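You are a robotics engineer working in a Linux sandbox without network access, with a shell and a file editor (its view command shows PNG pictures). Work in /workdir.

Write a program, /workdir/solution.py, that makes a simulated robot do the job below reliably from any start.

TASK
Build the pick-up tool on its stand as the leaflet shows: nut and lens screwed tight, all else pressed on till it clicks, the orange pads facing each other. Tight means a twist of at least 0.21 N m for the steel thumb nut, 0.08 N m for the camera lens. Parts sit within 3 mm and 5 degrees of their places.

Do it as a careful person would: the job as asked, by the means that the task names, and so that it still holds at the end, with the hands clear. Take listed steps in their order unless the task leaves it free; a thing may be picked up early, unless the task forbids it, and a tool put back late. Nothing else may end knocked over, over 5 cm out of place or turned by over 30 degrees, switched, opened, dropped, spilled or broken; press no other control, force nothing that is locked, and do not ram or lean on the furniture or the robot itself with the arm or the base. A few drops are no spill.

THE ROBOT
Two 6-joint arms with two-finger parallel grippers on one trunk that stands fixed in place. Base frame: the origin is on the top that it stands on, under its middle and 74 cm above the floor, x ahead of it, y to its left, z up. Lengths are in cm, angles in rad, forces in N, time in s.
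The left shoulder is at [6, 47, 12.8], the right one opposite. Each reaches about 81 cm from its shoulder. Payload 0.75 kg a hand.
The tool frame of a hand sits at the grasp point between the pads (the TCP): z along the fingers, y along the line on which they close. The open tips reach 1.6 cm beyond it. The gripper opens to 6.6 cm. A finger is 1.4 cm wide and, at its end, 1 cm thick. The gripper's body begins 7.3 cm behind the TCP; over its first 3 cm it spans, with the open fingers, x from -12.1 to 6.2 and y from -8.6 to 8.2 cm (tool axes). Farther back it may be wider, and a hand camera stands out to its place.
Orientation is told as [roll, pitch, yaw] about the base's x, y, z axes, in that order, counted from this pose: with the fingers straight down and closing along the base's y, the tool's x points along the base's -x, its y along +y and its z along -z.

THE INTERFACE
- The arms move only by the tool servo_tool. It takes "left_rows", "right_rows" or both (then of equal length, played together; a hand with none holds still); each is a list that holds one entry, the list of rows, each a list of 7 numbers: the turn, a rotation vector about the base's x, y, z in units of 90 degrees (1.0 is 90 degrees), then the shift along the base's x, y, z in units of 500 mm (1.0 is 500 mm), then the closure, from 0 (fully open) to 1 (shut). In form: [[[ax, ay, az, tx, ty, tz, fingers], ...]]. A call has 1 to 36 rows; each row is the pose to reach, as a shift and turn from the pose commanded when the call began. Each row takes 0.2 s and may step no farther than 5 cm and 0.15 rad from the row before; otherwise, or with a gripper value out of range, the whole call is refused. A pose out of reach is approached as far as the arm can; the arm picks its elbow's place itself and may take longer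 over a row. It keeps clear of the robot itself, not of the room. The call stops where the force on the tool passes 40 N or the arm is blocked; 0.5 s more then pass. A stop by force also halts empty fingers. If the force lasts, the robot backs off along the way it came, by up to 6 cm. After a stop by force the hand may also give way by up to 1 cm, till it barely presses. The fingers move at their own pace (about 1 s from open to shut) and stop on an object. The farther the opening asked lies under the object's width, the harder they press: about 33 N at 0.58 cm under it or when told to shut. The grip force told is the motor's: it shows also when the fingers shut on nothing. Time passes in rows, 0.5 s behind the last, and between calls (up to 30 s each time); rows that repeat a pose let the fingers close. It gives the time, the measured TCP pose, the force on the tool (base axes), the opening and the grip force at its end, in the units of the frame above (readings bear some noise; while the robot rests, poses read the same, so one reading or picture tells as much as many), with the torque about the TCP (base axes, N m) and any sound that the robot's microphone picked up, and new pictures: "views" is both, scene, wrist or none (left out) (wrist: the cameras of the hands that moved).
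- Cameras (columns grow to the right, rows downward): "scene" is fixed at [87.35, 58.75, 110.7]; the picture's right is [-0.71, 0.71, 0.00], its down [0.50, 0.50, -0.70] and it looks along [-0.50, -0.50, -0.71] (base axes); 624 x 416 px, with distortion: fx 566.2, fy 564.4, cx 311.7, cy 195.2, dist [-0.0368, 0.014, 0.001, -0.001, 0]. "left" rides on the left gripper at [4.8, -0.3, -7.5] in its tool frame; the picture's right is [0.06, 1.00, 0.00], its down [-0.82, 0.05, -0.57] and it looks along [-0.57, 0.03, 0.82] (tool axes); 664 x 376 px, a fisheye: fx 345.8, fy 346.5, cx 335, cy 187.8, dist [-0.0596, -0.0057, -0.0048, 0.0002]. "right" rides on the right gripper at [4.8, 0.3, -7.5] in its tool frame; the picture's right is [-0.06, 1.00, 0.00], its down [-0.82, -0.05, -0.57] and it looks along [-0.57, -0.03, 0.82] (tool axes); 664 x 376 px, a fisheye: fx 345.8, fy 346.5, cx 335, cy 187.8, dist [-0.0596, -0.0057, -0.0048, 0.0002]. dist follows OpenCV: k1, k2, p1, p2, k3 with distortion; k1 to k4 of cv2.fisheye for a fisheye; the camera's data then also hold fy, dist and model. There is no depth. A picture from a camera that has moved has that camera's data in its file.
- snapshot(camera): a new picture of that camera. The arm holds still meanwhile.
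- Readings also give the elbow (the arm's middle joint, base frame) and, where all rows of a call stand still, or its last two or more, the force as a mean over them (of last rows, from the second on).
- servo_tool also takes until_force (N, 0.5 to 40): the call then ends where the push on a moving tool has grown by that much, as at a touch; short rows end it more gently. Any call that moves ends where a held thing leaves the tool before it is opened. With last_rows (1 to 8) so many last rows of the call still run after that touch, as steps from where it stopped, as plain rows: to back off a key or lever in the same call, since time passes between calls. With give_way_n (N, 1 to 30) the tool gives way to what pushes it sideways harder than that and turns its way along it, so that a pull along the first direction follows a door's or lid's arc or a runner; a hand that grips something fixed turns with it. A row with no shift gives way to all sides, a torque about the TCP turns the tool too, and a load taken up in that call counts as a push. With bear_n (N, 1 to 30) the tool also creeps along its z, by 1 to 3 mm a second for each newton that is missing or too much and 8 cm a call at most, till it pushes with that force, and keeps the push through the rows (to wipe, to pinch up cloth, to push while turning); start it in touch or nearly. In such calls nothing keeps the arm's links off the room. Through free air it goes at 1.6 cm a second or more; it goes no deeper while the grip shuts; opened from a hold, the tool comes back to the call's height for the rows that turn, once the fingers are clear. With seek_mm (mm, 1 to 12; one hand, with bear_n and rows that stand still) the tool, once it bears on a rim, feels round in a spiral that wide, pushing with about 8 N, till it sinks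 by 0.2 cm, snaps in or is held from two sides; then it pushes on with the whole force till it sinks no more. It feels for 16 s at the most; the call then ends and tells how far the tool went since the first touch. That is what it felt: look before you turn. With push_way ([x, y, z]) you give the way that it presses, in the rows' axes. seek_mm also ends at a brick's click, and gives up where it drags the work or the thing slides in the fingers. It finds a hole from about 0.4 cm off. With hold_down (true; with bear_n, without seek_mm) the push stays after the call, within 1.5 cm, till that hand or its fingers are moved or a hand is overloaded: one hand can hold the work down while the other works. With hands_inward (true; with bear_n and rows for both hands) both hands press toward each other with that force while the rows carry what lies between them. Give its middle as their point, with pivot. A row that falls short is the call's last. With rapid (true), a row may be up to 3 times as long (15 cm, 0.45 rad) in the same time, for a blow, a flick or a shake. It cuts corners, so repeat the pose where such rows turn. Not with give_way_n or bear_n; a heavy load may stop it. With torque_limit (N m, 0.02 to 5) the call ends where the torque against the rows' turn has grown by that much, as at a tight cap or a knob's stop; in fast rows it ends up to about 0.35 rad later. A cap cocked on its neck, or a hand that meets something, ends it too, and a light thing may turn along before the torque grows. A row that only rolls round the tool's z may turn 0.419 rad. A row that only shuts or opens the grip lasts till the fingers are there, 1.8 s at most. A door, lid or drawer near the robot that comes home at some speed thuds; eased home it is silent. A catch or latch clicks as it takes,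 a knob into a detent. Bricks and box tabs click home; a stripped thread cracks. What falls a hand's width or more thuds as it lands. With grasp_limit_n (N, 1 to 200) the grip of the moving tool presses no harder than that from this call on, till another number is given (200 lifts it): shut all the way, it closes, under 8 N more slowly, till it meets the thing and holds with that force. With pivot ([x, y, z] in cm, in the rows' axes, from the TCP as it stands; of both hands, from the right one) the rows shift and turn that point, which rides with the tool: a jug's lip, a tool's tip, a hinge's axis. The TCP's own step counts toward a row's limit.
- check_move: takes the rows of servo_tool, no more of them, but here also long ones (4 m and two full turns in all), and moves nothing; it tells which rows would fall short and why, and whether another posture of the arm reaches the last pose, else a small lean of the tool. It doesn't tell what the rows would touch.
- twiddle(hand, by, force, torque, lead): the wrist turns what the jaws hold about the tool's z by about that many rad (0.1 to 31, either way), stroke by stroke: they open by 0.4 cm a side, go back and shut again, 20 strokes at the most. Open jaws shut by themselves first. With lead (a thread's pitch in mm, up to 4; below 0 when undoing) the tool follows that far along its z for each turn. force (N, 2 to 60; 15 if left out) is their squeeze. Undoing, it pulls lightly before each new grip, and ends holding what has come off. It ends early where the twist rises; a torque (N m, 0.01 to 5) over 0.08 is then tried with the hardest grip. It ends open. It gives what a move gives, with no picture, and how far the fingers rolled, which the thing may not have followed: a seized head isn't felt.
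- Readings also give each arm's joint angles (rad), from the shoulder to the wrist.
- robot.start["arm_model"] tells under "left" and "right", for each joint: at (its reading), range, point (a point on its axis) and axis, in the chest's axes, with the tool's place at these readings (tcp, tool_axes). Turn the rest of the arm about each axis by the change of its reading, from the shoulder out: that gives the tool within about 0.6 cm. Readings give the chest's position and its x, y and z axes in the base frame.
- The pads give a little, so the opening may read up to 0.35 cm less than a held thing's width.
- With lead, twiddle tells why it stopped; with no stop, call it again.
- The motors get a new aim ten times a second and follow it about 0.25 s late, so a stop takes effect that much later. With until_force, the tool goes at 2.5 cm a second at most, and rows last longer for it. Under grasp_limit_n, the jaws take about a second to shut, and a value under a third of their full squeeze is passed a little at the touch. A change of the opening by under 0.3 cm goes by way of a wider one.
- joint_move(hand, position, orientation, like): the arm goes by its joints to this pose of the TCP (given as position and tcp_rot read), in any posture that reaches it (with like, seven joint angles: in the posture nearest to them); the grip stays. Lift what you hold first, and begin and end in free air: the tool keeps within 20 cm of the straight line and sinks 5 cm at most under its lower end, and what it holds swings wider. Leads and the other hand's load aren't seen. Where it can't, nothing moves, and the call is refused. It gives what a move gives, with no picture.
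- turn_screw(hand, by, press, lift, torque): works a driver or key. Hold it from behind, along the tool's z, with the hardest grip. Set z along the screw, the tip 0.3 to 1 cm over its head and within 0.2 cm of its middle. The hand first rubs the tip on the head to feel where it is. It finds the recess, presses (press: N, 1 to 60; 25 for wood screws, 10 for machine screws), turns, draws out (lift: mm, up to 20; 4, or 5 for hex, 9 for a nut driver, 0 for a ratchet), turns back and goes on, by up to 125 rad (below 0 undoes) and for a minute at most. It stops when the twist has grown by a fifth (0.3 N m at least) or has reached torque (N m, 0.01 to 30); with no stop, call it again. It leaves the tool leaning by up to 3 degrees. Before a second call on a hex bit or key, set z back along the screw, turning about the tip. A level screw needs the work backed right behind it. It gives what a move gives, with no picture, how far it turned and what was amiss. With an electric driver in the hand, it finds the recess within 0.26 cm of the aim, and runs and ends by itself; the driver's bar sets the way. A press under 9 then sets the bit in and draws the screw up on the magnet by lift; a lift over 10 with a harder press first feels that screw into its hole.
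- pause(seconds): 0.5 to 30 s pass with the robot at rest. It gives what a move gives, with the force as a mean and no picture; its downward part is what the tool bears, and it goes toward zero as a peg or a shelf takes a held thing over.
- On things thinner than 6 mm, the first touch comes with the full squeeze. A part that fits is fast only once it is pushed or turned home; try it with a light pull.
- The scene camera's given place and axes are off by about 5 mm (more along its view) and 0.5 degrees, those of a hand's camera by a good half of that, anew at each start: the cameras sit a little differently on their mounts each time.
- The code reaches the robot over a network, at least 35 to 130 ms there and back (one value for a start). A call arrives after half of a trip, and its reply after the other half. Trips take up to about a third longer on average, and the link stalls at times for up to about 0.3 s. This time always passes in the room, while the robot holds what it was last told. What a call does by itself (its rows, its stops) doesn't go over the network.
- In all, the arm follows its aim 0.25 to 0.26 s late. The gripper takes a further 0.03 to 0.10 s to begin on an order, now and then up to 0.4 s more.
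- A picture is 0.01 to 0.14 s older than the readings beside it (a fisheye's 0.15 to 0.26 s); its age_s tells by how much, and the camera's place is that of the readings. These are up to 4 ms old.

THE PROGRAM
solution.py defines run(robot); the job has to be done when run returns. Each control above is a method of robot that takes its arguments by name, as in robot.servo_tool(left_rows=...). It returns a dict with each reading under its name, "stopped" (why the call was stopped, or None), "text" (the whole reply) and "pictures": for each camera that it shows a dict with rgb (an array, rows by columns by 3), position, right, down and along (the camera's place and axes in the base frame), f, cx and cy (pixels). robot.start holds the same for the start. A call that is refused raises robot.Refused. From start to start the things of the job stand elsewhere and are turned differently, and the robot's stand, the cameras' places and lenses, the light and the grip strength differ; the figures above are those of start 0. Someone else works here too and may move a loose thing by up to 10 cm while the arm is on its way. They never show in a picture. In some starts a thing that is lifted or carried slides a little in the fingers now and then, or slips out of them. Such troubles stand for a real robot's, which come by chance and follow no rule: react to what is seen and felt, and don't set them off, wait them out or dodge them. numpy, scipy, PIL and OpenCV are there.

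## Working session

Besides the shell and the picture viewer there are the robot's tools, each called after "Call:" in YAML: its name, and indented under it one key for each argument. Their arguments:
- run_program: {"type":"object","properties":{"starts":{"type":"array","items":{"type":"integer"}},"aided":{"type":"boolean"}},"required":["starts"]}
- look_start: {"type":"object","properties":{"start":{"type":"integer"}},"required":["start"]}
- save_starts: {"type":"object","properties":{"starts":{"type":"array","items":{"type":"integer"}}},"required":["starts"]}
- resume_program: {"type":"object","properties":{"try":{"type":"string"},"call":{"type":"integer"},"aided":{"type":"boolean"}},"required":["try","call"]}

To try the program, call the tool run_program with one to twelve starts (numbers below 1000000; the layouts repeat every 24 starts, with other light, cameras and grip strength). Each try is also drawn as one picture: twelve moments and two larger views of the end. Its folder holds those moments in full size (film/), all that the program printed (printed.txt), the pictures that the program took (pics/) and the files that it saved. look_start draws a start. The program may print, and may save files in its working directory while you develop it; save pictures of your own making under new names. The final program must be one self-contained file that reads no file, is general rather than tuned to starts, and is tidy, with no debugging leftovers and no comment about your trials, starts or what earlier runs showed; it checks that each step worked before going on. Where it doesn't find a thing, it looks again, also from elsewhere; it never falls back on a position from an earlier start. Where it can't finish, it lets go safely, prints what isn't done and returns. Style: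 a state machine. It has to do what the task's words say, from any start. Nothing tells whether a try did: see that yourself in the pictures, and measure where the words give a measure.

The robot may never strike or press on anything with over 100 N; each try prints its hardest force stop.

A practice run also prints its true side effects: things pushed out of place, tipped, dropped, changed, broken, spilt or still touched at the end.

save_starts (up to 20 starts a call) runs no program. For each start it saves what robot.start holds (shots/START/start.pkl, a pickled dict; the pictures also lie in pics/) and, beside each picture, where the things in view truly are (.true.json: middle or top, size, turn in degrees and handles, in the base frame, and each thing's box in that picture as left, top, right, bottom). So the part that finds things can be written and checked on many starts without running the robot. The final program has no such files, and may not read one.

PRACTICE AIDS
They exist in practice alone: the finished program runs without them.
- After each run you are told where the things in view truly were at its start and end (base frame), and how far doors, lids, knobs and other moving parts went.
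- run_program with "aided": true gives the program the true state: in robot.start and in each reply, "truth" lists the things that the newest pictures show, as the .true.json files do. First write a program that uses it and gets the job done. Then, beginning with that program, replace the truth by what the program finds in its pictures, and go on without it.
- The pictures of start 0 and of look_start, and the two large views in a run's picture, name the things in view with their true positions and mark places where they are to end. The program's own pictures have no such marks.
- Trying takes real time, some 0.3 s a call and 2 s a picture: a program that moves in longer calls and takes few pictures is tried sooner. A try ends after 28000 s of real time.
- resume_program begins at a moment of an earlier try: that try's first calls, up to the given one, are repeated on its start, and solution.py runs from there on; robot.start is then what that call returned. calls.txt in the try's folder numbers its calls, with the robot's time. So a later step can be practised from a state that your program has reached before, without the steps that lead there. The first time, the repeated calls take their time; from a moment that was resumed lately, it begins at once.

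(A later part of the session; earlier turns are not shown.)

```bash
cd /workdir; dev/lg 051_start231 385 750
```

```text
[386 604s]  merit vacuum block 1.27
[411 642s]  sink False  19.4/14 18.1/20 15.8/7 14.2/12 11.9/3 9.5/23 8.8/17 7.8/6 6.2/5 5.1/23 5.0/25 3.7/21 3.3/20 3.3/22 3.2/21 3.2/21 3.1/21 xy [0.2 2.1]
[418 650s]  press 18  2.6/21 2.7/20 2.6/20 2.6/20 2.6/20 2.6/20 2.6/20 2.7/19 xy [0.1 1.8]
[419 651s] Trouble: the vacuum block does not go in.
[439 676s]  sink False  20.3/22 16.3/9 13.8/16 12.9/13 9.0/11 9.3/10 8.1/6 7.9/7 3.4/9 3.4/9 3.4/8 3.4/7 3.4/7 3.4/7 xy [-0.7  0.3]
[446 685s]  press 18  2.9/7 2.7/7 2.7/6 2.7/6 2.8/6 2.7/6 2.7/6 2.7/7 xy [-0.7  0.2]
[447 686s] Trouble: the vacuum block does not go in.
[469 713s]  sink False  22.1/40 19.7/21 18.1/11 14.0/14 12.0/13 10.7/4 10.1/12 8.3/8 8.0/10 5.0/12 3.9/16 3.8/15 3.8/16 3.7/15 3.7/15 3.7/15 xy [1.  1.2]
[476 722s]  press 18  3.2/15 3.2/15 3.2/15 3.2/15 3.2/15 3.2/15 3.2/16 3.3/14 xy [1. 1.]
[477 723s] Trouble: the vacuum block does not go in.
[499 750s]  sink False  18.4/7 18.0/17 14.7/4 14.1/6 10.9/10 9.6/10 9.1/4 8.9/5 8.6/7 8.6/11 8.5/12 8.6/13 8.5/15 8.5/15 8.6/18 8.5/19 xy [0.8 1.7]
[508 761s]  press 18  8.0/19 7.9/22 7.8/22 7.8/22 7.7/20 7.7/16 6.1/12 3.4/10 3.4/10 3.4/11 xy [-0.5  1. ]
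[509 762s] Trouble: the vacuum block does not go in.
[528 786s]  sink False  19.0/10 17.1/5 13.2/22 11.8/9 10.9/9 8.3/5 7.5/4 6.7/12 6.6/12 6.6/12 6.4/12 6.4/12 6.4/12 xy [0.1 1.2]
[535 794s]  press 18  5.9/12 5.9/12 5.9/12 5.9/12 5.9/11 5.8/11 5.8/11 5.9/12 xy [0.1 1.2]
[536 795s] Trouble: the vacuum block does not go in.
[548 816s]  sink True  11.4/29 8.3/12 6.8/15 3.5/13 3.4/9 3.3/6 2.9/6 xy [ 0.1 -0.6]
[554 827s]  hints vacu1.34(35,-29,-0.0,t0)
[562 838s]  inspected>1.07 vacu1.33(35,-29,-0.1,t0)
[566 838s] == state562 real 1482s vacuum block [ 35. -29.] r c8.2 w1.80 123/12>91/12 (4s)
[569 846s]  merit vacuum block 1.28
[572 850s]  merit vacuum block 1.26
[592 879s]  sink False  21.4/46 19.0/19 17.9/12 15.1/2 12.7/4 10.9/4 7.8/7 7.6/5 7.6/5 7.5/6 7.4/5 7.4/5 xy [-0.2 -0.4]
[601 890s]  press 18  6.9/5 6.0/2 3.9/10 3.6/11 3.6/11 3.6/13 1.8/19 1.8/19 1.7/19 1.8/19 xy [0.5 1.9]
[602 891s] Trouble: the vacuum block does not go in.
[629 924s]  sink False  19.8/19 17.6/11 15.6/10 14.0/9 11.4/8 10.0/7 7.7/2 6.8/9 4.6/11 4.5/10 4.5/11 3.2/13 2.3/13 2.3/13 2.3/14 2.2/15 2.2/16 2.1/16 2.1/18 2.1/19 2.0/20 xy [-0.7  1.9]
[634 930s]   !  stopped in row 3 (right hand): the force on the tool passed its limit at 41 N (the readings are from after the stop)
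[635 931s]  press 18  1.5/20 1.3/23 0.8/23 0.8/23 0.8/23 0.8/24 0.8/24 xy [-0.6  2.3]
[636 932s] Trouble: the vacuum block does not go in.
[654 955s]  sink False  21.1/20 18.5/8 15.2/17 13.7/9 11.2/4 9.5/6 8.0/9 7.1/12 7.1/12 7.1/13 7.1/13 7.1/13 xy [0.4 1.3]
[662 965s]  press 18  6.6/13 6.1/13 4.8/10 4.4/10 4.4/10 4.3/10 4.2/10 4.3/11 4.3/11 xy [0.5 1. ]
[663 966s] Trouble: the vacuum block does not go in.
[683 991s]  sink True  23.0/47 19.0/14 17.6/7 16.3/16 13.9/5 11.9/7 10.6/1 7.5/11 5.8/11 4.4/3 1.9/8 1.2/6 0.6/9 0.3/9 xy [0.9 0.3]
[684 992s]  press 18  -0.2/9 -0.2/9 xy [0.9 0.3]
[685 993s] Trouble: the vacuum block does not go in.
[705 1018s]  sink False  22.0/44 19.0/16 18.1/15 15.6/5 13.3/3 11.4/12 9.4/4 8.0/2 5.1/9 5.1/9 5.1/9 5.0/9 5.0/9 5.0/9 xy [-0.9 -0.3]
[712 1026s]  press 18  4.5/9 4.5/9 4.5/9 4.5/9 4.5/9 4.5/9 4.5/8 4.5/9 xy [-0.9 -0.2]
[713 1027s] Trouble: the vacuum block does not go in.
[725 1045s]  sink True  9.6/11 8.0/18 4.1/13 3.4/2 2.4/2 2.3/2 2.2/2 xy [ 0.1 -0.2]
[731 1054s]  hints vacu1.33(35,-29,-0.0,t0)
[739 1064s]  inspected>1.07 vacu1.32(35,-29,-0.1,t0)
[743 1064s] == state739 real 1850s vacuum block [ 35. -29.] r c10.9 w1.80 -57/-12>91/-12 (2s)
[746 1074s]  merit vacuum block 1.29
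[749 1079s]  merit vacuum block 1.26
```

```bash
cd /workdir; ls; wc -l src/*
```

```text
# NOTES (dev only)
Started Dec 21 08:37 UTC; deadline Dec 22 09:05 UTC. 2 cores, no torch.
build.py
dev
lay.py
mont.py
pics
runs
shots
solution.py
src
src_bak10
src_bak11
src_bak12
src_bak13
src_bak14
src_bak15
src_bak16
src_bak6
src_bak7
src_bak8
src_bak9
start0
v
    14 src/ORDER
    87 src/a_base.py
    74 src/b_models.py
   122 src/b_shape.py
   193 src/c_view.py
    33 src/d_kin.py
    80 src/e_belief.py
   264 src/f_arm.py
   240 src/g_find.py
   137 src/g_measure.py
   208 src/h_plan.py
   390 src/i_cell.py
   190 src/i_plan.py
   171 src/i_world.py
   272 src/j_job.py
  2475 total
```

```bash
cd /workdir; cat src/i_cell.py
```

```text
# ----------------------------------------------------------------------------------------
# The skills of the hands
# ----------------------------------------------------------------------------------------

TOUCH, GENTLE, HARD = 2, 3.5, 200
STIFF = ("blue coupling", "red coupling", "ring light")
LOOKOUTS = [(22, 10, 40), (18, 26, 40), (22, 34, -40), (18, 18, -140)]


def resting_height(kind):
    """How far above its seat a part is let go."""
    return THREADS[kind].start if kind in THREADS else 0.0


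def clicks(kind):
    return kind != "plate" and kind not in THREADS


class Cell(World):
    def __init__(self, robot):
        super().__init__(robot)
        self.failed = []

    def travel(self, arm, goal):
        self.make_way(arm)
        self.go(arm, goal)

    def make_way(self, arm):
        for other in self.arms:
            if other is not arm:
                self.park(other)

    def park(self, arm):
        goal = downward(28, 40 * arm.sign, 22, 0)
        if np.linalg.norm((arm.tool - goal)[:3, 3]) > 3:
            self.go(arm, goal)

    def go(self, arm, goal):
        """Moves a hand over the things to a pose; an empty one that finds no way first goes back as it came."""
        path = next(filter(arm.can_follow, routes(arm, within_reach(arm, goal), self.obstacles())), None)
        if path is None:
            if arm.held or not arm.ways_back or not arm.follow(arm.ways_back.pop()):
                raise Trouble(f"the {arm.side} hand has no way there")
            return self.go(arm, goal)
        arm.ways_back = [] if arm.held else arm.ways_back[-2:] + [path[::-1] + [arm.q]]
        if not arm.follow(path, holds=2):
            raise Trouble(f"the {arm.side} arm stopped on its way")
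        if np.abs(arm.aim - arm.q).max() > 0.06:
            arm.sag = np.clip(arm.sag, -0.02, 0.02)
            arm.reset_aim()
            arm.glide(within_reach(arm, goal), 0.5, holds=2)

    def allowed(self, arm, tool, slack=0.0):
        """Whether the robot's guard against meeting itself lets the arm come down to a pose, and so far round it."""
        self.make_way(arm)
        around = [arm.joints(flat(*(slack * turn(Z * angle) @ (1, 0, -0.7))) @ tool) for angle in QUARTERS if slack]
        nearly = within_reach(arm, above(tool, 3 * leans_back(tool)))
        for via in [[]] + [[downward(*spot, 22, 0)] for spot in detours(arm, tool)[::2]]:
            stops = [within_reach(arm, raised(end, max(0, 20 - end[2, 3]))) for end in (arm.tool, *via, nearly)]
            path = arm.paced(arm.q, [arm.joints(stop) for stop in stops], 2) + arm.line(nearly, 2, stops[-1]) + arm.line(tool, 1, nearly)
            if arm.can_follow(path, around):
                return True
        return False

    # Looking

    def lookouts(self, sweep):
        """Poses from which the hands' cameras see the whole bench; each sweep looks from elsewhere."""
        for arm in self.arms:
            for x, y, yaw in LOOKOUTS[::arm.sign]:
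                yield arm, downward(x + 2 * sweep, (y - 4 * sweep) * arm.sign, 26 - 2 * sweep,
                                    (yaw + (0, -35, 25)[sweep]) * arm.sign * DEG, 22 * DEG)

    def survey(self):
        shots, sighted = [], set()
        for arm, goal in self.lookouts(0):
            self.travel(arm, goal)
            view = arm.look()
            if arm not in sighted and sight_fingers(arm, view):
                sighted.add(arm)
            self.discover(arm, view)
            shots.append(Shot(arm, arm.q, view))
        self.prune()
        self.surroundings = Surroundings(shots, self.things + self.fixtures[:1], self.fixtures[1:])
        self.follow_up(shots)
        self.surroundings = Surroundings(shots, self.things + self.fixtures[:1], self.fixtures[1:])

    def look_at(self, spot, distance, leans=(20, 8, -6), unlike=None):
        """Takes a picture of a spot with the hand that gets there most easily, from elsewhere than another shot."""
        obstacles, choices = self.obstacles(), []
        for arm, yaw, lean, back in product(self.arms, ROUND[::2], leans, (0, 7)):
            tool = downward(0, 0, 0, yaw, lean * DEG)
            tool[:3, 3] = spot - apply(tool, arm.mount[:3, 3] + (distance + back) * np.array([-0.34, 0, 0.94]))
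            cost, eye = hand_cost(arm, tool, FULL_OPENING, obstacles), apply(tool, arm.mount[:3, 3])
            hand = apply(tool, hand_points(FULL_OPENING))
            if cost < 12 and min(self.surroundings.room(hand), obstacles.room(hand)) > 2:
                cost += back / 2 + (leans[0] - lean) / 15 + np.abs(arm.joints(tool) - arm.q).max() / 2
                cost += 6 * (obstacles.room(np.linspace(spot, eye, 16)[2:]) < 0.5)
                cost += max(0, 12 - np.linalg.norm(eye - unlike.camera()[:3, 3])) / 3 if unlike else 0
                choices.append((cost, arm, tool))
        for _, arm, tool in sorted(choices, key=lambda choice: choice[0])[:16]:
            if self.allowed(arm, tool):
                arm.set_jaws(FULL_OPENING)
                self.travel(arm, tool)
                return [self.observe(arm)]
        return []

    def inspect(self, spot, distance, hints, least):
        """Looks at a spot from above and aslant, and notes the missing things that both pictures bear out."""
        for shot in self.look_at(spot, distance):
            scan = self.scan(shot)
            guesses = scan.reweigh(hints, 8, 0.5) + scan.guesses(self.missing(), least - 0.15)
            guesses = [guess for guess in guesses if guess[0] > least - 0.07 and near(guess, spot) and self.vacant(*guess[1:])]
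            for other in self.look_at(spot, distance, (-14, -2, 10), shot) if guesses else ():
                guesses = [((first[0] + second[0]) / 2, *first[1:]) for first, second in zip(guesses, self.scan(other).reweigh(guesses, 3, 0.2))]
            for merit, kind, at in distinct(guesses, least):
                if self.vacant(kind, at):
                    self.add(kind, at, resting_doubt(at, 2, 4, 0.25, 0.15)).merit = min(merit, SURE)

    def hints(self, shot, least):
        """What a picture may show of the missing things; a loose thing that should be just there and is not is missing too."""
        hints = self.scan(shot).guesses(self.missing(), least)
        gone = [thing for thing in self.things if not thing.base and thing.kind != "stand"
                and any(gap(thing, Thing(*hint[1:])) < -1 for hint in hints) and self.is_gone(shot, thing)]
        for thing in gone:
            self.drop(thing)
        return self.hints(shot, least) if gone else hints

    def follow_up(self, shots, least=SURE - 0.03):
        """Takes a close look at whatever the pictures hint at of the missing things, however they lie."""
        hints, tried = [hint for shot in shots for hint in self.hints(shot, least - 0.15)], []
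        for hint in distinct(hints, 0):
            _, kind, at = hint
            if len(tried) < 2 + len(shots) // 2 and self.vacant(kind, at) and not any(near(hint, spot) for spot in tried):
                tried.append(apply(at, SHAPES[kind].middle))
                close = sorted((hint for hint in hints if near(hint, tried[-1])), key=lambda hint: -hint[0])
                self.inspect(tried[-1], 19 + SHAPES[kind].radius, close[:4], least)

    def search(self, kinds, spots):
        """Looks about the spots for whatever is missing, then all over the bench while one of these kinds is.

        Each sweep is content with a fainter likeness.
        """
        for spot in spots:
            if self.missing():
                self.follow_up(self.look_at(spot, 30))
        for sweep in range(3):
            shots = []
            for arm, goal in self.lookouts(sweep):
                if set(kinds) & set(self.missing()) and self.allowed(arm, goal):
                    self.travel(arm, goal)
                    shots.append(self.observe(arm))
                    self.follow_up(shots[-1:], SURE + 0.05)
            if set(kinds) & set(self.missing()):
                self.follow_up(shots, SURE - 0.07 * (sweep + 1))

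    # Picking and putting

    def clearance(self, part, tool):
        """How far the jaws must rise from a pose to be clear of a part."""
        return top_of(part.shape, part.at) - apply(tool, jaw_points(2))[:, 2].min()

    def overhead(self, tool, least, room=1.5):
        """The hand lifted from a pose by at least so much, and till it has this room to open wide among the things."""
        obstacles = self.obstacles()
        poses = [above(tool, least + more) for more in range(12)]
        return next((at for at in poses if obstacles.room(apply(at, jaw_points(FULL_OPENING))) > room), poses[-1])

    def preview(self, plan):
        """Sights a seat with the empty hand, from where it will later hold a part that hides the seat."""
        plan.arm.set_jaws(FULL_OPENING)
        for height in (6, 2):
            self.travel(plan.arm, plan.seat.at(HANDLING[plan.part.kind].entry + height) @ plan.grip)
            self.observe(plan.arm)

    def grasp(self, plan, least, squeeze=HARD):
        """Brings the open jaws round a part, making sure on the way that it is still there, and shuts them."""
        arm, part = plan.arm, plan.part
        clear = self.clearance(part, part.at @ plan.grip)
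        arm.set_jaws(FULL_OPENING)
        self.travel(arm, self.overhead(part.at @ plan.grip, clear + 4, 2.7))
        if self.merit(self.observe(arm, [part]), part) < least:
            raise Trouble(f"the {part.kind} is not where it was")
        arm.grip(plan.width + 1.2)
        arm.glide(above(part.at @ plan.grip, clear + 0.7), 0.8, holds=2)
        if self.merit(self.observe(arm), part) < least - 0.3:
            raise Trouble(f"the {part.kind} is not where it was")
        arm.glide(part.at @ plan.grip, 0.25)
        if np.linalg.norm(arm.miss(part.at @ plan.grip)) > 0.4 and not arm.bears():
            arm.glide(part.at @ plan.grip, 0.2)
        if arm.reply["stopped"] or np.linalg.norm(arm.miss(part.at @ plan.grip)) > 0.55:
            raise Trouble(f"the hand did not get down to the {part.kind}")
        arm.grip(0, grasp_limit_n=squeeze)
        if abs(arm.opening - plan.width + 0.1) > 0.45:
            raise Trouble(f"the grip on the {part.kind} failed")

    def lift(self, plan):
        """Takes up the gripped part, first drawing it out if it lies under the arm's base; gives the place it left."""
        arm, part = plan.arm, plan.part
        nearest = min((apply(part.at, part.shape.hull) - arm.shoulder)[:, :2], key=np.linalg.norm)
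        out = unit(nearest) * max(0, 10.4 + 0.15 * part.shape.radius - np.linalg.norm(nearest))
        left = Seat(None, flat(*out) @ part.at)
        part.at = inverse(arm.tool) @ part.at
        part.at[1, 3] -= (part.at @ plan.grip)[1, 3]
        part.holder, part.base, part.knocked, arm.held, arm.width = arm, None, part.kind == "plate", part, arm.opening
        carry = adjoint(inverse(part.at))
        self.belief.reset(part, carry @ GRASPED @ carry.T)
        if out.any():
            arm.glide(flat(*out, 0.3) @ arm.tool, 0.5)
        arm.glide((above if leans_back(arm.tool) else raised)(arm.tool, 3), 0.8)
        self.observe(arm)
        return left

    def holding(self, arm, seat, height=0.0):
        """The hand's pose that has the held part at a height above its seat."""
        return seat.at(height) @ inverse(arm.held.at)

    def height(self, arm, seat):
        return -arm.miss(self.holding(arm, seat))[2]

    def set_down(self, arm, seat):
        """Puts the held part on the bench."""
        self.travel(arm, self.holding(arm, seat, 3))
        self.observe(arm)
        arm.hover(self.holding(arm, seat), 0.8)
        arm.sink(self.holding(arm, seat, -0.2), 0.6, till_touch=True)
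        self.withdraw(arm, self.let_go(arm, seat))

    def bring(self, arm, seat):
        """Carries the held part to above its counterpart.

        A part that goes on another that is only clipped in is held gently from there on: when it snaps
        home out of a hard grip, it jerks the other loose.
        """
        self.travel(arm, self.holding(arm, seat, HANDLING[arm.held.kind].entry + 3))
        if seat.base.kind not in ("stand", "plate"):
            arm.grip(0, grasp_limit_n=GENTLE)
        self.observe(arm)

    def insert(self, arm, seat):
        """Puts the held part on its counterpart and presses it as far as the grip allows."""
        part, snaps, how = arm.held, arm.snaps, HANDLING[arm.held.kind]
        level = how.entry - 0.7 if part.kind == "plate" else -0.35 if clicks(part.kind) else resting_height(part.kind) - 0.15
        arm.hover(self.holding(arm, seat, level), how.entry - level + 1.1)
        self.observe(arm)
        part.knocked = True
        arm.sink(self.holding(arm, seat, level), how.entry - level - 0.15)
        if part.kind == "plate" and self.height(arm, seat) < how.entry - 0.3:
            arm.glide(self.holding(arm, seat), 0.12)
            arm.sink(self.holding(arm, seat, 0.1), how.entry)
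        elif seat.base.kind == "plate" and arm.snaps == snaps and self.height(arm, seat) < how.entry + 0.2:
            arm.press(self.holding(arm, seat, -0.3), 18)
        if arm.snaps == snaps:
            self.observe(arm)
            miss = arm.miss(self.holding(arm, seat))
            if -miss[2] > how.inside or np.hypot(*miss[:2]) > 0.25 or clicks(part.kind) and not how.pressing:
                raise Trouble(f"the {part.kind} does not go in")

    def let_go(self, arm, seat, height=0.0):
        """Opens the jaws a little, leaving the held part at a height above its seat; gives the part."""
        part = arm.part_with()
        self.rest_on(part, seat, height)
        arm.grip(arm.opening + 1.1)
        return part

    def rest_on(self, part, seat, height=0.0):
        if seat.base:
            part.at = seat.at(height) @ flat(0, 0, 0, yaw_of(inverse(seat.at()) @ part.at) * (symmetry(part.kind) > 4))
        part.base = seat.base
        self.belief.reset(part, spread(1, 0.1))

    def withdraw(self, arm, part):
        arm.glide(self.overhead(arm.tool, self.clearance(part, arm.tool) + 1.5), 0.7, holds=2)

    def push_home(self, arm, part, seat):
        """Presses with the fingertips on top of a part that is below them; true if it bore them down on its seat."""
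        snaps, top = arm.snaps, Z * part.shape.high[2]
        arm.grip(HANDLING[part.kind].pressing)
        lowest_edge = (0.25 + np.clip(-4 * arm.tool[2, 0], -0.6, 0.6), 0, TIP)
        goal = arm.reaching(apply(part.at, top), lowest_edge)
        arm.hover(goal, 1.0)
        borne = not arm.sink(raised(goal, -0.5), 0.5)
        if arm.snaps == snaps and part.kind in STIFF:
            arm.press(raised(goal, -0.9), 21)
        height = (apply(arm.tool, lowest_edge) - apply(seat.at(), top))[2]
        arm.rise(2.5)
        arm.glide(self.overhead(goal, 2.5), 0.7)
        arm.grip(FULL_OPENING)
        return borne and height < 0.35

    def sits(self, arm, part, seat, height, least):
        """Whether the hand's camera shows a part on its seat, or no more than a height above it, with the least support."""
        tall = part.shape.high[2]
        for rise in (0, 4):
            if rise:
                arm.glide(within_reach(arm, above(arm.tool, rise)), holds=2)
            shot = self.observe(arm, [part])
            off = inverse(seat.at()) @ part.at
            top = apply(off, Z * tall) - Z * tall
            if (np.hypot(*top[:2]) < 0.25 + 0.04 * tall and top[2] < height and tilt_of(off) < (4 + 16 / part.shape.radius) * DEG
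                    and (part.support > least or self.merit(shot, part) > 0.7)):
                return True
        return False

    def back_off(self, arm):
        """Frees a hand from whatever it has met; a part that it carries stays in it."""
        if arm.closure > 0.95:
            arm.grip(0 if arm.held else arm.opening + 1.1, grasp_limit_n=HARD)
        if arm.tool[2, 3] < 18:
            arm.glide(within_reach(arm, (raised if arm.held else above)(arm.tool, 4)), 0.5, holds=2)
            arm.distrust()

    def reseat(self, plan, squeeze):
        """Holds a mounted part and slides the hand down on it; true if it clicked."""
        arm, snaps = plan.arm, plan.arm.snaps
        self.grasp(plan, 0.5, squeeze)
        goal = raised(arm.tool, -0.35)
        if arm.snaps == snaps:
            arm.sink(goal, 1)
        if arm.snaps == snaps and squeeze == HARD:
            arm.press(raised(goal, -0.4), 18)
        arm.grip(plan.width + 1.2)
        self.withdraw(arm, plan.part)
        return arm.snaps > snaps

    # Screwing

    def stroke_range(self, arm, part):
        """Between which angles the wrist can roll round a part that stands between the open jaws."""
        obstacles = self.obstacles(part)

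        def crowding(q):
            tool = arm.tool_at(q)
            return hand_cost(arm, tool, arm.opening, obstacles) - min(strain(arm, tool), 99)

        for most in (3, 1, 0.3, np.inf):
            ends = []
            for step in np.outer((-0.1, 0.1), np.eye(6)[5]):
                q = arm.q
                while crowding(q + step) < most:
                    q = q + step
                ends.append(q)
            if ends[1][5] - ends[0][5] > 1.2 and arm.can_follow(arm.paced(arm.q, ends)):
                return max(ends[0][5], -2.8), min(ends[1][5], 2.8)
        raise Trouble(f"the hand has no room to turn the {part.kind}")

    def wind_back(self, arm, part, angle):
        """Rolls the open jaws to an angle and lets them down round a part, so that the arm will follow its thread."""
        lifted = arm.aim + arm.nudge(Z * 1.5)
        roll = np.eye(6)[5] * (angle - arm.aim[5])
        arm.play([lifted, lifted + roll, arm.aim + arm.nudge(Z * 0.4) + roll])
        if not arm.sink(arm.reaching(apply(part.at, Z * HANDLING[part.kind].tips))):
            raise Trouble(f"the hand did not get down to the {part.kind}")

    def stroke(self, arm, angle, rows, squeeze, twist):
        """Grips a part, turns it clockwise under a light push and eases off; gives the angle and whether it resisted."""
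        rest, start = arm.aim, arm.q[5]
        arm.grip(0, grasp_limit_n=TOUCH)
        arm.ramp(rest + arm.load(-Z * 7), 2, 0, grasp_limit_n=squeeze)
        arm.roll(angle, rows, torque_limit=twist)
        resisted, angle = "torque" in (arm.reply["stopped"] or ""), arm.q[5] - start
        arm.ramp(np.r_[rest[:5], arm.q[5]], 1, 0)
        return angle, resisted

    def screw(self, arm, part, seat):
        """Turns a part that stands below the open jaws till it resists the full twist twice running.

        Where the jaws slip on it in between, three times in all will do once the whole thread is run.
        """
        thread, opening = THREADS[part.kind], arm.opening
        length, twists = 2 * np.pi * thread.start / thread.pitch, thread.tight
        upright = downward(*apply(part.at, Z * (HANDLING[part.kind].tips + TIP)), yaw_of(arm.tool @ pose(rotation=DOWN)))
        arm.hover(upright, 0.4)
        low, high = self.stroke_range(arm, part)
        turned, running, in_all = 0.0, 0, 0
        while turned < length + 20:
            part.at = seat.at(max(0, thread.start * (1 - turned / length)))
            self.wind_back(arm, part, low)
            if running or turned > length + 5:
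                angle, resisted = self.stroke(arm, 1.0, 25, thread.hard, twists[0])
                if turned > length:
                    in_all, twists = in_all + resisted, twists if resisted else twists[1:] or twists
            else:
                angle, resisted = self.stroke(arm, high - low, 1, thread.squeeze, thread.snug)
            arm.grip(opening)
            turned, running = turned + max(angle, 0.5), (running + 1) * resisted
            if 3 in (running, in_all):
                part.at = seat.at()
                return self.withdraw(arm, part)
        raise Trouble(f"the {part.kind} does not get tight")
```

```bash
cd /workdir; cat src/j_job.py
```

```text
# ----------------------------------------------------------------------------------------
# The job, as a state machine
# ----------------------------------------------------------------------------------------

Step = namedtuple("Step", "kind base place")
STEPS = [
    Step("plate", "stand", flat(0, 0, STAND_TOP)),
    Step("nut", "stand", flat(0, 0, STAND_TOP + 2.4)),
    Step("blue coupling", "plate", flat(0.8, -3.8, 0.8)),
    Step("red coupling", "plate", flat(-2.6, -3.8, 0.8)),
    Step("vacuum block", "plate", flat(6.2, 3.3, 0.8)),
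    Step("gripper body", "plate", flat(6.2, -1.8, 0.8)),
    Step("camera", "plate", flat(-6.6, 0, 0.8)),
    Step("lens", "camera", flat(0, 0, 4.45)),
    Step("cup", "vacuum block", flat(-1.6, 0, 5.45)),
    Step("cup", "vacuum block", flat(1.6, 0, 5.45)),
    Step("finger", "gripper body", flat(-1.6, 0, 4.05)),
    Step("finger", "gripper body", flat(1.6, 0, 4.05, np.pi)),
    Step("ring light", "lens", flat(0, 0, 2.05)),
    Step("diffuser", "ring light", flat(0, 0, 0.9)),
]

State = Enum("State", "SURVEY SEARCH CHOOSE PICK SET_DOWN BRING INSERT CHECK PRESS TIGHTEN RESEAT RECOVER PARK END")


class Job:
    """Each state is a method that does its work and gives the next state; any trouble leads to RECOVER."""

    MOST_TROUBLES, MOST_TRIES, MOST_RESEATS = 16, 5, 14

    def __init__(self, robot):
        self.cell = Cell(robot)
        self.mounted, self.spots, self.touched, self.suspects = [], [], [], []
        self.plan = self.home = None
        self.troubles = self.moves = self.tries = self.pushes = self.snaps = self.reseats = self.unmended = 0
        self.surveyed = self.tight = False

    def run(self, state=State.SURVEY):
        while state is not State.END:
            try:
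                state = getattr(self, state.name.lower())()
            except (Trouble, self.cell.robot.Refused) as trouble:
                print(f"Trouble: {trouble}.")
                self.troubles += 1
                state = State.RECOVER if self.troubles < self.MOST_TROUBLES + 4 else State.END
        left = [step.kind for step in STEPS[len(self.mounted):]]
        if left:
            print("Not mounted:", ", ".join(left))
        if self.unclipped() > 0:
            print("Not all the mounted parts are clicked in.")
        elif not left:
            print("The tool is built.")

    def unclipped(self):
        """How many of the mounted parts have come unclipped, by the sounds that were heard."""
        return sum(clicks(part.kind) for part in self.mounted) - sum(arm.snaps - arm.pops for arm in self.cell.arms)

    def is_fast(self):
        """Whether the part in work has been turned tight or has clicked, if it needs to."""
        kind = self.plan.part.kind
        return self.tight if kind in THREADS else not clicks(kind) or self.plan.arm.snaps > self.snaps

    def badly_held(self, least):
        """Whether the part in the hand was seen with less than the least support, or has tipped in the jaws."""
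        return self.plan.part.support < least or tilt_of(self.plan.grip @ self.plan.part.at) > 16 * DEG

    def lose(self, part):
        """Gives up the belief on where a part is, so that it will be searched for."""
        if part in self.cell.things:
            self.cell.drop(part)
            self.spots.append(part.at[:3, 3] * (1, 1, 0))

    def survey(self):
        self.cell.survey()
        self.surveyed = True
        return State.SEARCH

    def search(self):
        self.plan, spots, self.spots = None, self.spots, []
        needed = [kind for step in STEPS[len(self.mounted):][:1] for kind in (step.kind, step.base)]
        self.cell.search(needed, spots)
        if needed and not (self.loose_parts() and self.cell.all_of(needed[1])):
            print("Not found:", ", ".join(self.cell.missing()))
            return State.PARK
        return State.CHOOSE

    def loose_parts(self):
        """The parts at hand for the next step."""
        return [part for part in self.cell.all_of(STEPS[len(self.mounted)].kind) if part not in self.mounted]

    def seat(self, ahead=0):
        step = STEPS[len(self.mounted) + ahead]
        return Seat(self.cell.all_of(step.base)[0], step.place)

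    def plan_for(self, part, ahead=0):
        return Planner(self.cell, part).mounting(self.seat(ahead), 5 + 8 * self.moves)

    def sequel_cost(self, plan):
        """The cost of mounting the other part of a pair after the one of this plan."""
        part = plan.part
        at, part.at = part.at, self.seat().at()
        sequel = self.plan_for(next(other for other in self.loose_parts() if other is not part), 1)
        part.at = at
        return sequel.cost if sequel else 99

    def as_built(self, count):
        """Stand-ins for the parts of the first steps, in the places that they are to have."""
        things = self.cell.all_of("stand")
        for step in STEPS[:count]:
            base = next(thing for thing in things if thing.kind == step.base)
            things.append(Thing(step.kind, base.at @ step.place, base))
        return things[1:]

    def rescue(self):
        """A plan to move a part from where the tool, as it grows, would keep the hands off it; if there is one."""
        cell = self.cell
        for kind, count in {step.kind: count for count, step in enumerate(STEPS) if count}.items():
            for part in (part for part in cell.all_of(kind) if gap(part, cell.all_of("stand")[0]) < 6):
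                later, planner = Planner(cell, part, cell.obstacles(more=self.as_built(count))).gripping(), Planner(cell, part)
                cost = later.cost if later else np.inf
                now = planner.gripping() if cost > 11 else None
                if now and now.cost < cost - 4 and (plan := planner.moving()):
                    return plan
        return None

    def clearing(self, part):
        """A plan to move the loose part that most keeps the hands off this one; if that would help."""
        cell = self.cell
        loose = [thing for thing in cell.things if thing.kind in HANDLING and thing not in (part, *self.mounted)]
        plan = loose and Planner(cell, part, cell.obstacles(*loose)).gripping()
        if not plan or Planner(cell, part).gripping():
            return None
        hand = apply(part.at @ plan.grip, hand_points(plan.width + 1.2))
        return Planner(cell, min(loose, key=lambda thing: Obstacles([thing], cell.surroundings).room(hand))).moving()

    def choose(self):
        self.plan = None
        if self.unclipped() > self.unmended:
            self.suspects = self.suspects if self.reseats else self.likely_loose()
            if self.suspects and self.reseats < self.MOST_RESEATS:
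                return State.RESEAT
        self.reseats, self.unmended = 0, max(self.unclipped(), 0)
        if len(self.mounted) == len(STEPS) or self.troubles >= self.MOST_TROUBLES:
            return State.PARK
        self.plan = self.rescue() if not self.mounted and self.moves < 4 else None
        if self.plan:
            return State.PICK
        parts = self.loose_parts()
        plans = list(filter(None, map(self.plan_for, parts))) or list(filter(None, [self.clearing(parts[0])]))
        if not plans:
            self.troubles += 3
            for part in parts:
                self.lose(part)
            raise Trouble(f"no hand can get at the {parts[0].kind}")
        self.plan = priced(plans, self.sequel_cost)[0] if len(plans) > 1 else plans[0]
        return State.PICK

    def pick(self):
        part, base = self.plan.part, self.plan.seat.base
        part.base, self.touched = None, (base.stack() if base else []) + [part]
        if part.kind == "plate" and base:
            self.cell.preview(self.plan)
        self.cell.grasp(self.plan, part.merit - 0.07 - 0.04 * min(self.troubles, 4))
        self.home, self.tries = Seat(None, part.at), 0
        self.home = self.cell.lift(self.plan)
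        return State.BRING if base else State.SET_DOWN

    def set_down(self):
        self.cell.set_down(self.plan.arm, self.plan.seat)
        self.lose(self.plan.part)
        self.troubles, self.moves = self.troubles + 1, self.moves + 1
        return State.SEARCH

    def bring(self):
        self.pushes, self.snaps, self.tight = 0, self.plan.arm.snaps, False
        self.cell.bring(self.plan.arm, self.plan.seat)
        if self.badly_held(HELD_FIT - 0.08):
            raise Trouble(f"the {self.plan.part.kind} has shifted too far in the hand")
        return State.INSERT

    def insert(self):
        """Each further try with the same grip aims a little to another side of the seat."""
        cell, arm, part, seat = self.cell, self.plan.arm, self.plan.part, self.plan.seat
        aside = turn(Z * 2.4 * self.troubles) @ X * 0.13 * (self.tries > 0)
        cell.insert(arm, Seat(seat.base, seat.place @ pose(aside)))
        cell.withdraw(arm, cell.let_go(arm, seat, resting_height(part.kind)))
        return State.CHECK

    def check(self):
        """A part that sits in its place is made fast if it is not yet; any other is taken up anew."""
        part, fast = self.plan.part, self.is_fast()
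        height, least = (0.3, 0.25) if fast else (HANDLING[part.kind].inside + 0.1, GOOD_FIT)
        if fast:
            self.cell.rest_on(part, self.plan.seat)
        if not self.cell.sits(self.plan.arm, part, self.plan.seat, height, least) or not fast and self.pushes == 2:
            print(f"Trouble: the {part.kind} does not sit in its place.")
            self.troubles, part.base = self.troubles + 2, None
            if part.support < GOOD_FIT:
                self.lose(part)
            return State.SEARCH
        if not fast:
            return State.TIGHTEN if part.kind in THREADS else State.PRESS
        self.cell.rest_on(part, self.plan.seat)
        self.mounted.append(part)
        self.troubles, self.moves, self.cell.failed = 0, 0, []
        return State.SEARCH

    def press(self):
        """A part that is down on its seat and bears a second push without a sound has clicked unheard."""
        self.pushes += 1
        if self.cell.push_home(self.plan.arm, self.plan.part, self.plan.seat) and self.pushes == 2 and not self.is_fast():
            self.plan.arm.snaps += 1
        return State.CHECK

    def tighten(self):
        self.cell.screw(self.plan.arm, self.plan.part, self.plan.seat)
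        self.tight = True
        return State.CHECK

    def likely_loose(self):
        """The parts that may have come unclipped, each with a squeeze to try; the lowest under the last part is likeliest."""
        clipped = [part for part in self.mounted if clicks(part.kind)]
        stack = [part for part in self.touched if part in clipped]
        beside = sorted((part for part in clipped if part not in stack), key=lambda part: gap(part, self.touched[-1]))
        return ([(part, squeeze) for part in stack[:1] for squeeze in (6, 9, 14)] + [(part, 9) for part in stack[1:]]
                + [(part, HARD) for part in stack[:1] if part.kind == "camera"] + [(part, 9) for part in beside[:3]])

    def reseat(self):
        """Tries the next suspect; where that unclips something more, the part and its lowest base become suspects."""
        part, squeeze = self.suspects.pop(0)
        self.reseats += 1
        planner = Planner(self.cell, part)
        overhung = any(other.kind == "ring light" and part in other.stack()[:-1] for other in self.mounted)
        plan = planner.ducking() if overhung else planner.gripping()
        if plan:
            pops = plan.arm.pops
            clicked = self.cell.reseat(plan, HARD if part.kind in STIFF else squeeze)
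            self.suspects = [suspect for suspect in self.suspects if not (clicked and suspect[0] is part)]
            if plan.arm.pops > pops:
                self.suspects[:0] = [(part, 14), (part.stack()[2], 6), (part.stack()[2], 9)][clicked:]
        return State.CHOOSE

    def recover(self):
        cell, plan = self.cell, self.plan
        unclipped = self.unclipped()
        for arm in cell.arms:
            cell.back_off(arm)
        if plan and plan.arm.held:
            if self.unclipped() > max(unclipped, 0) and plan.seat.base and plan.seat.base.kind == "plate":
                plan.arm.snaps += 1  # it came off with a pop, so it had clicked unheard
            self.tries += 1
            if self.tries >= self.MOST_TRIES or self.troubles >= self.MOST_TROUBLES or self.badly_held(HELD_FIT):
                self.plan = plan._replace(seat=self.home)
                cell.failed.append((plan.arm, self.home.at() @ plan.grip))
            return State.BRING if self.plan.seat.base else State.SET_DOWN
        if self.troubles >= self.MOST_TROUBLES:
            return State.PARK
        if plan and plan.part in cell.things:
            if plan.part.base:
                return State.CHECK
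            cell.failed.append((plan.arm, plan.part.at @ plan.grip))
            self.lose(plan.part)
        return State.SEARCH if self.surveyed else State.SURVEY

    def park(self):
        for arm in self.cell.arms:
            self.cell.park(arm)
        return State.END


def run(robot):
    Job(robot).run()
```

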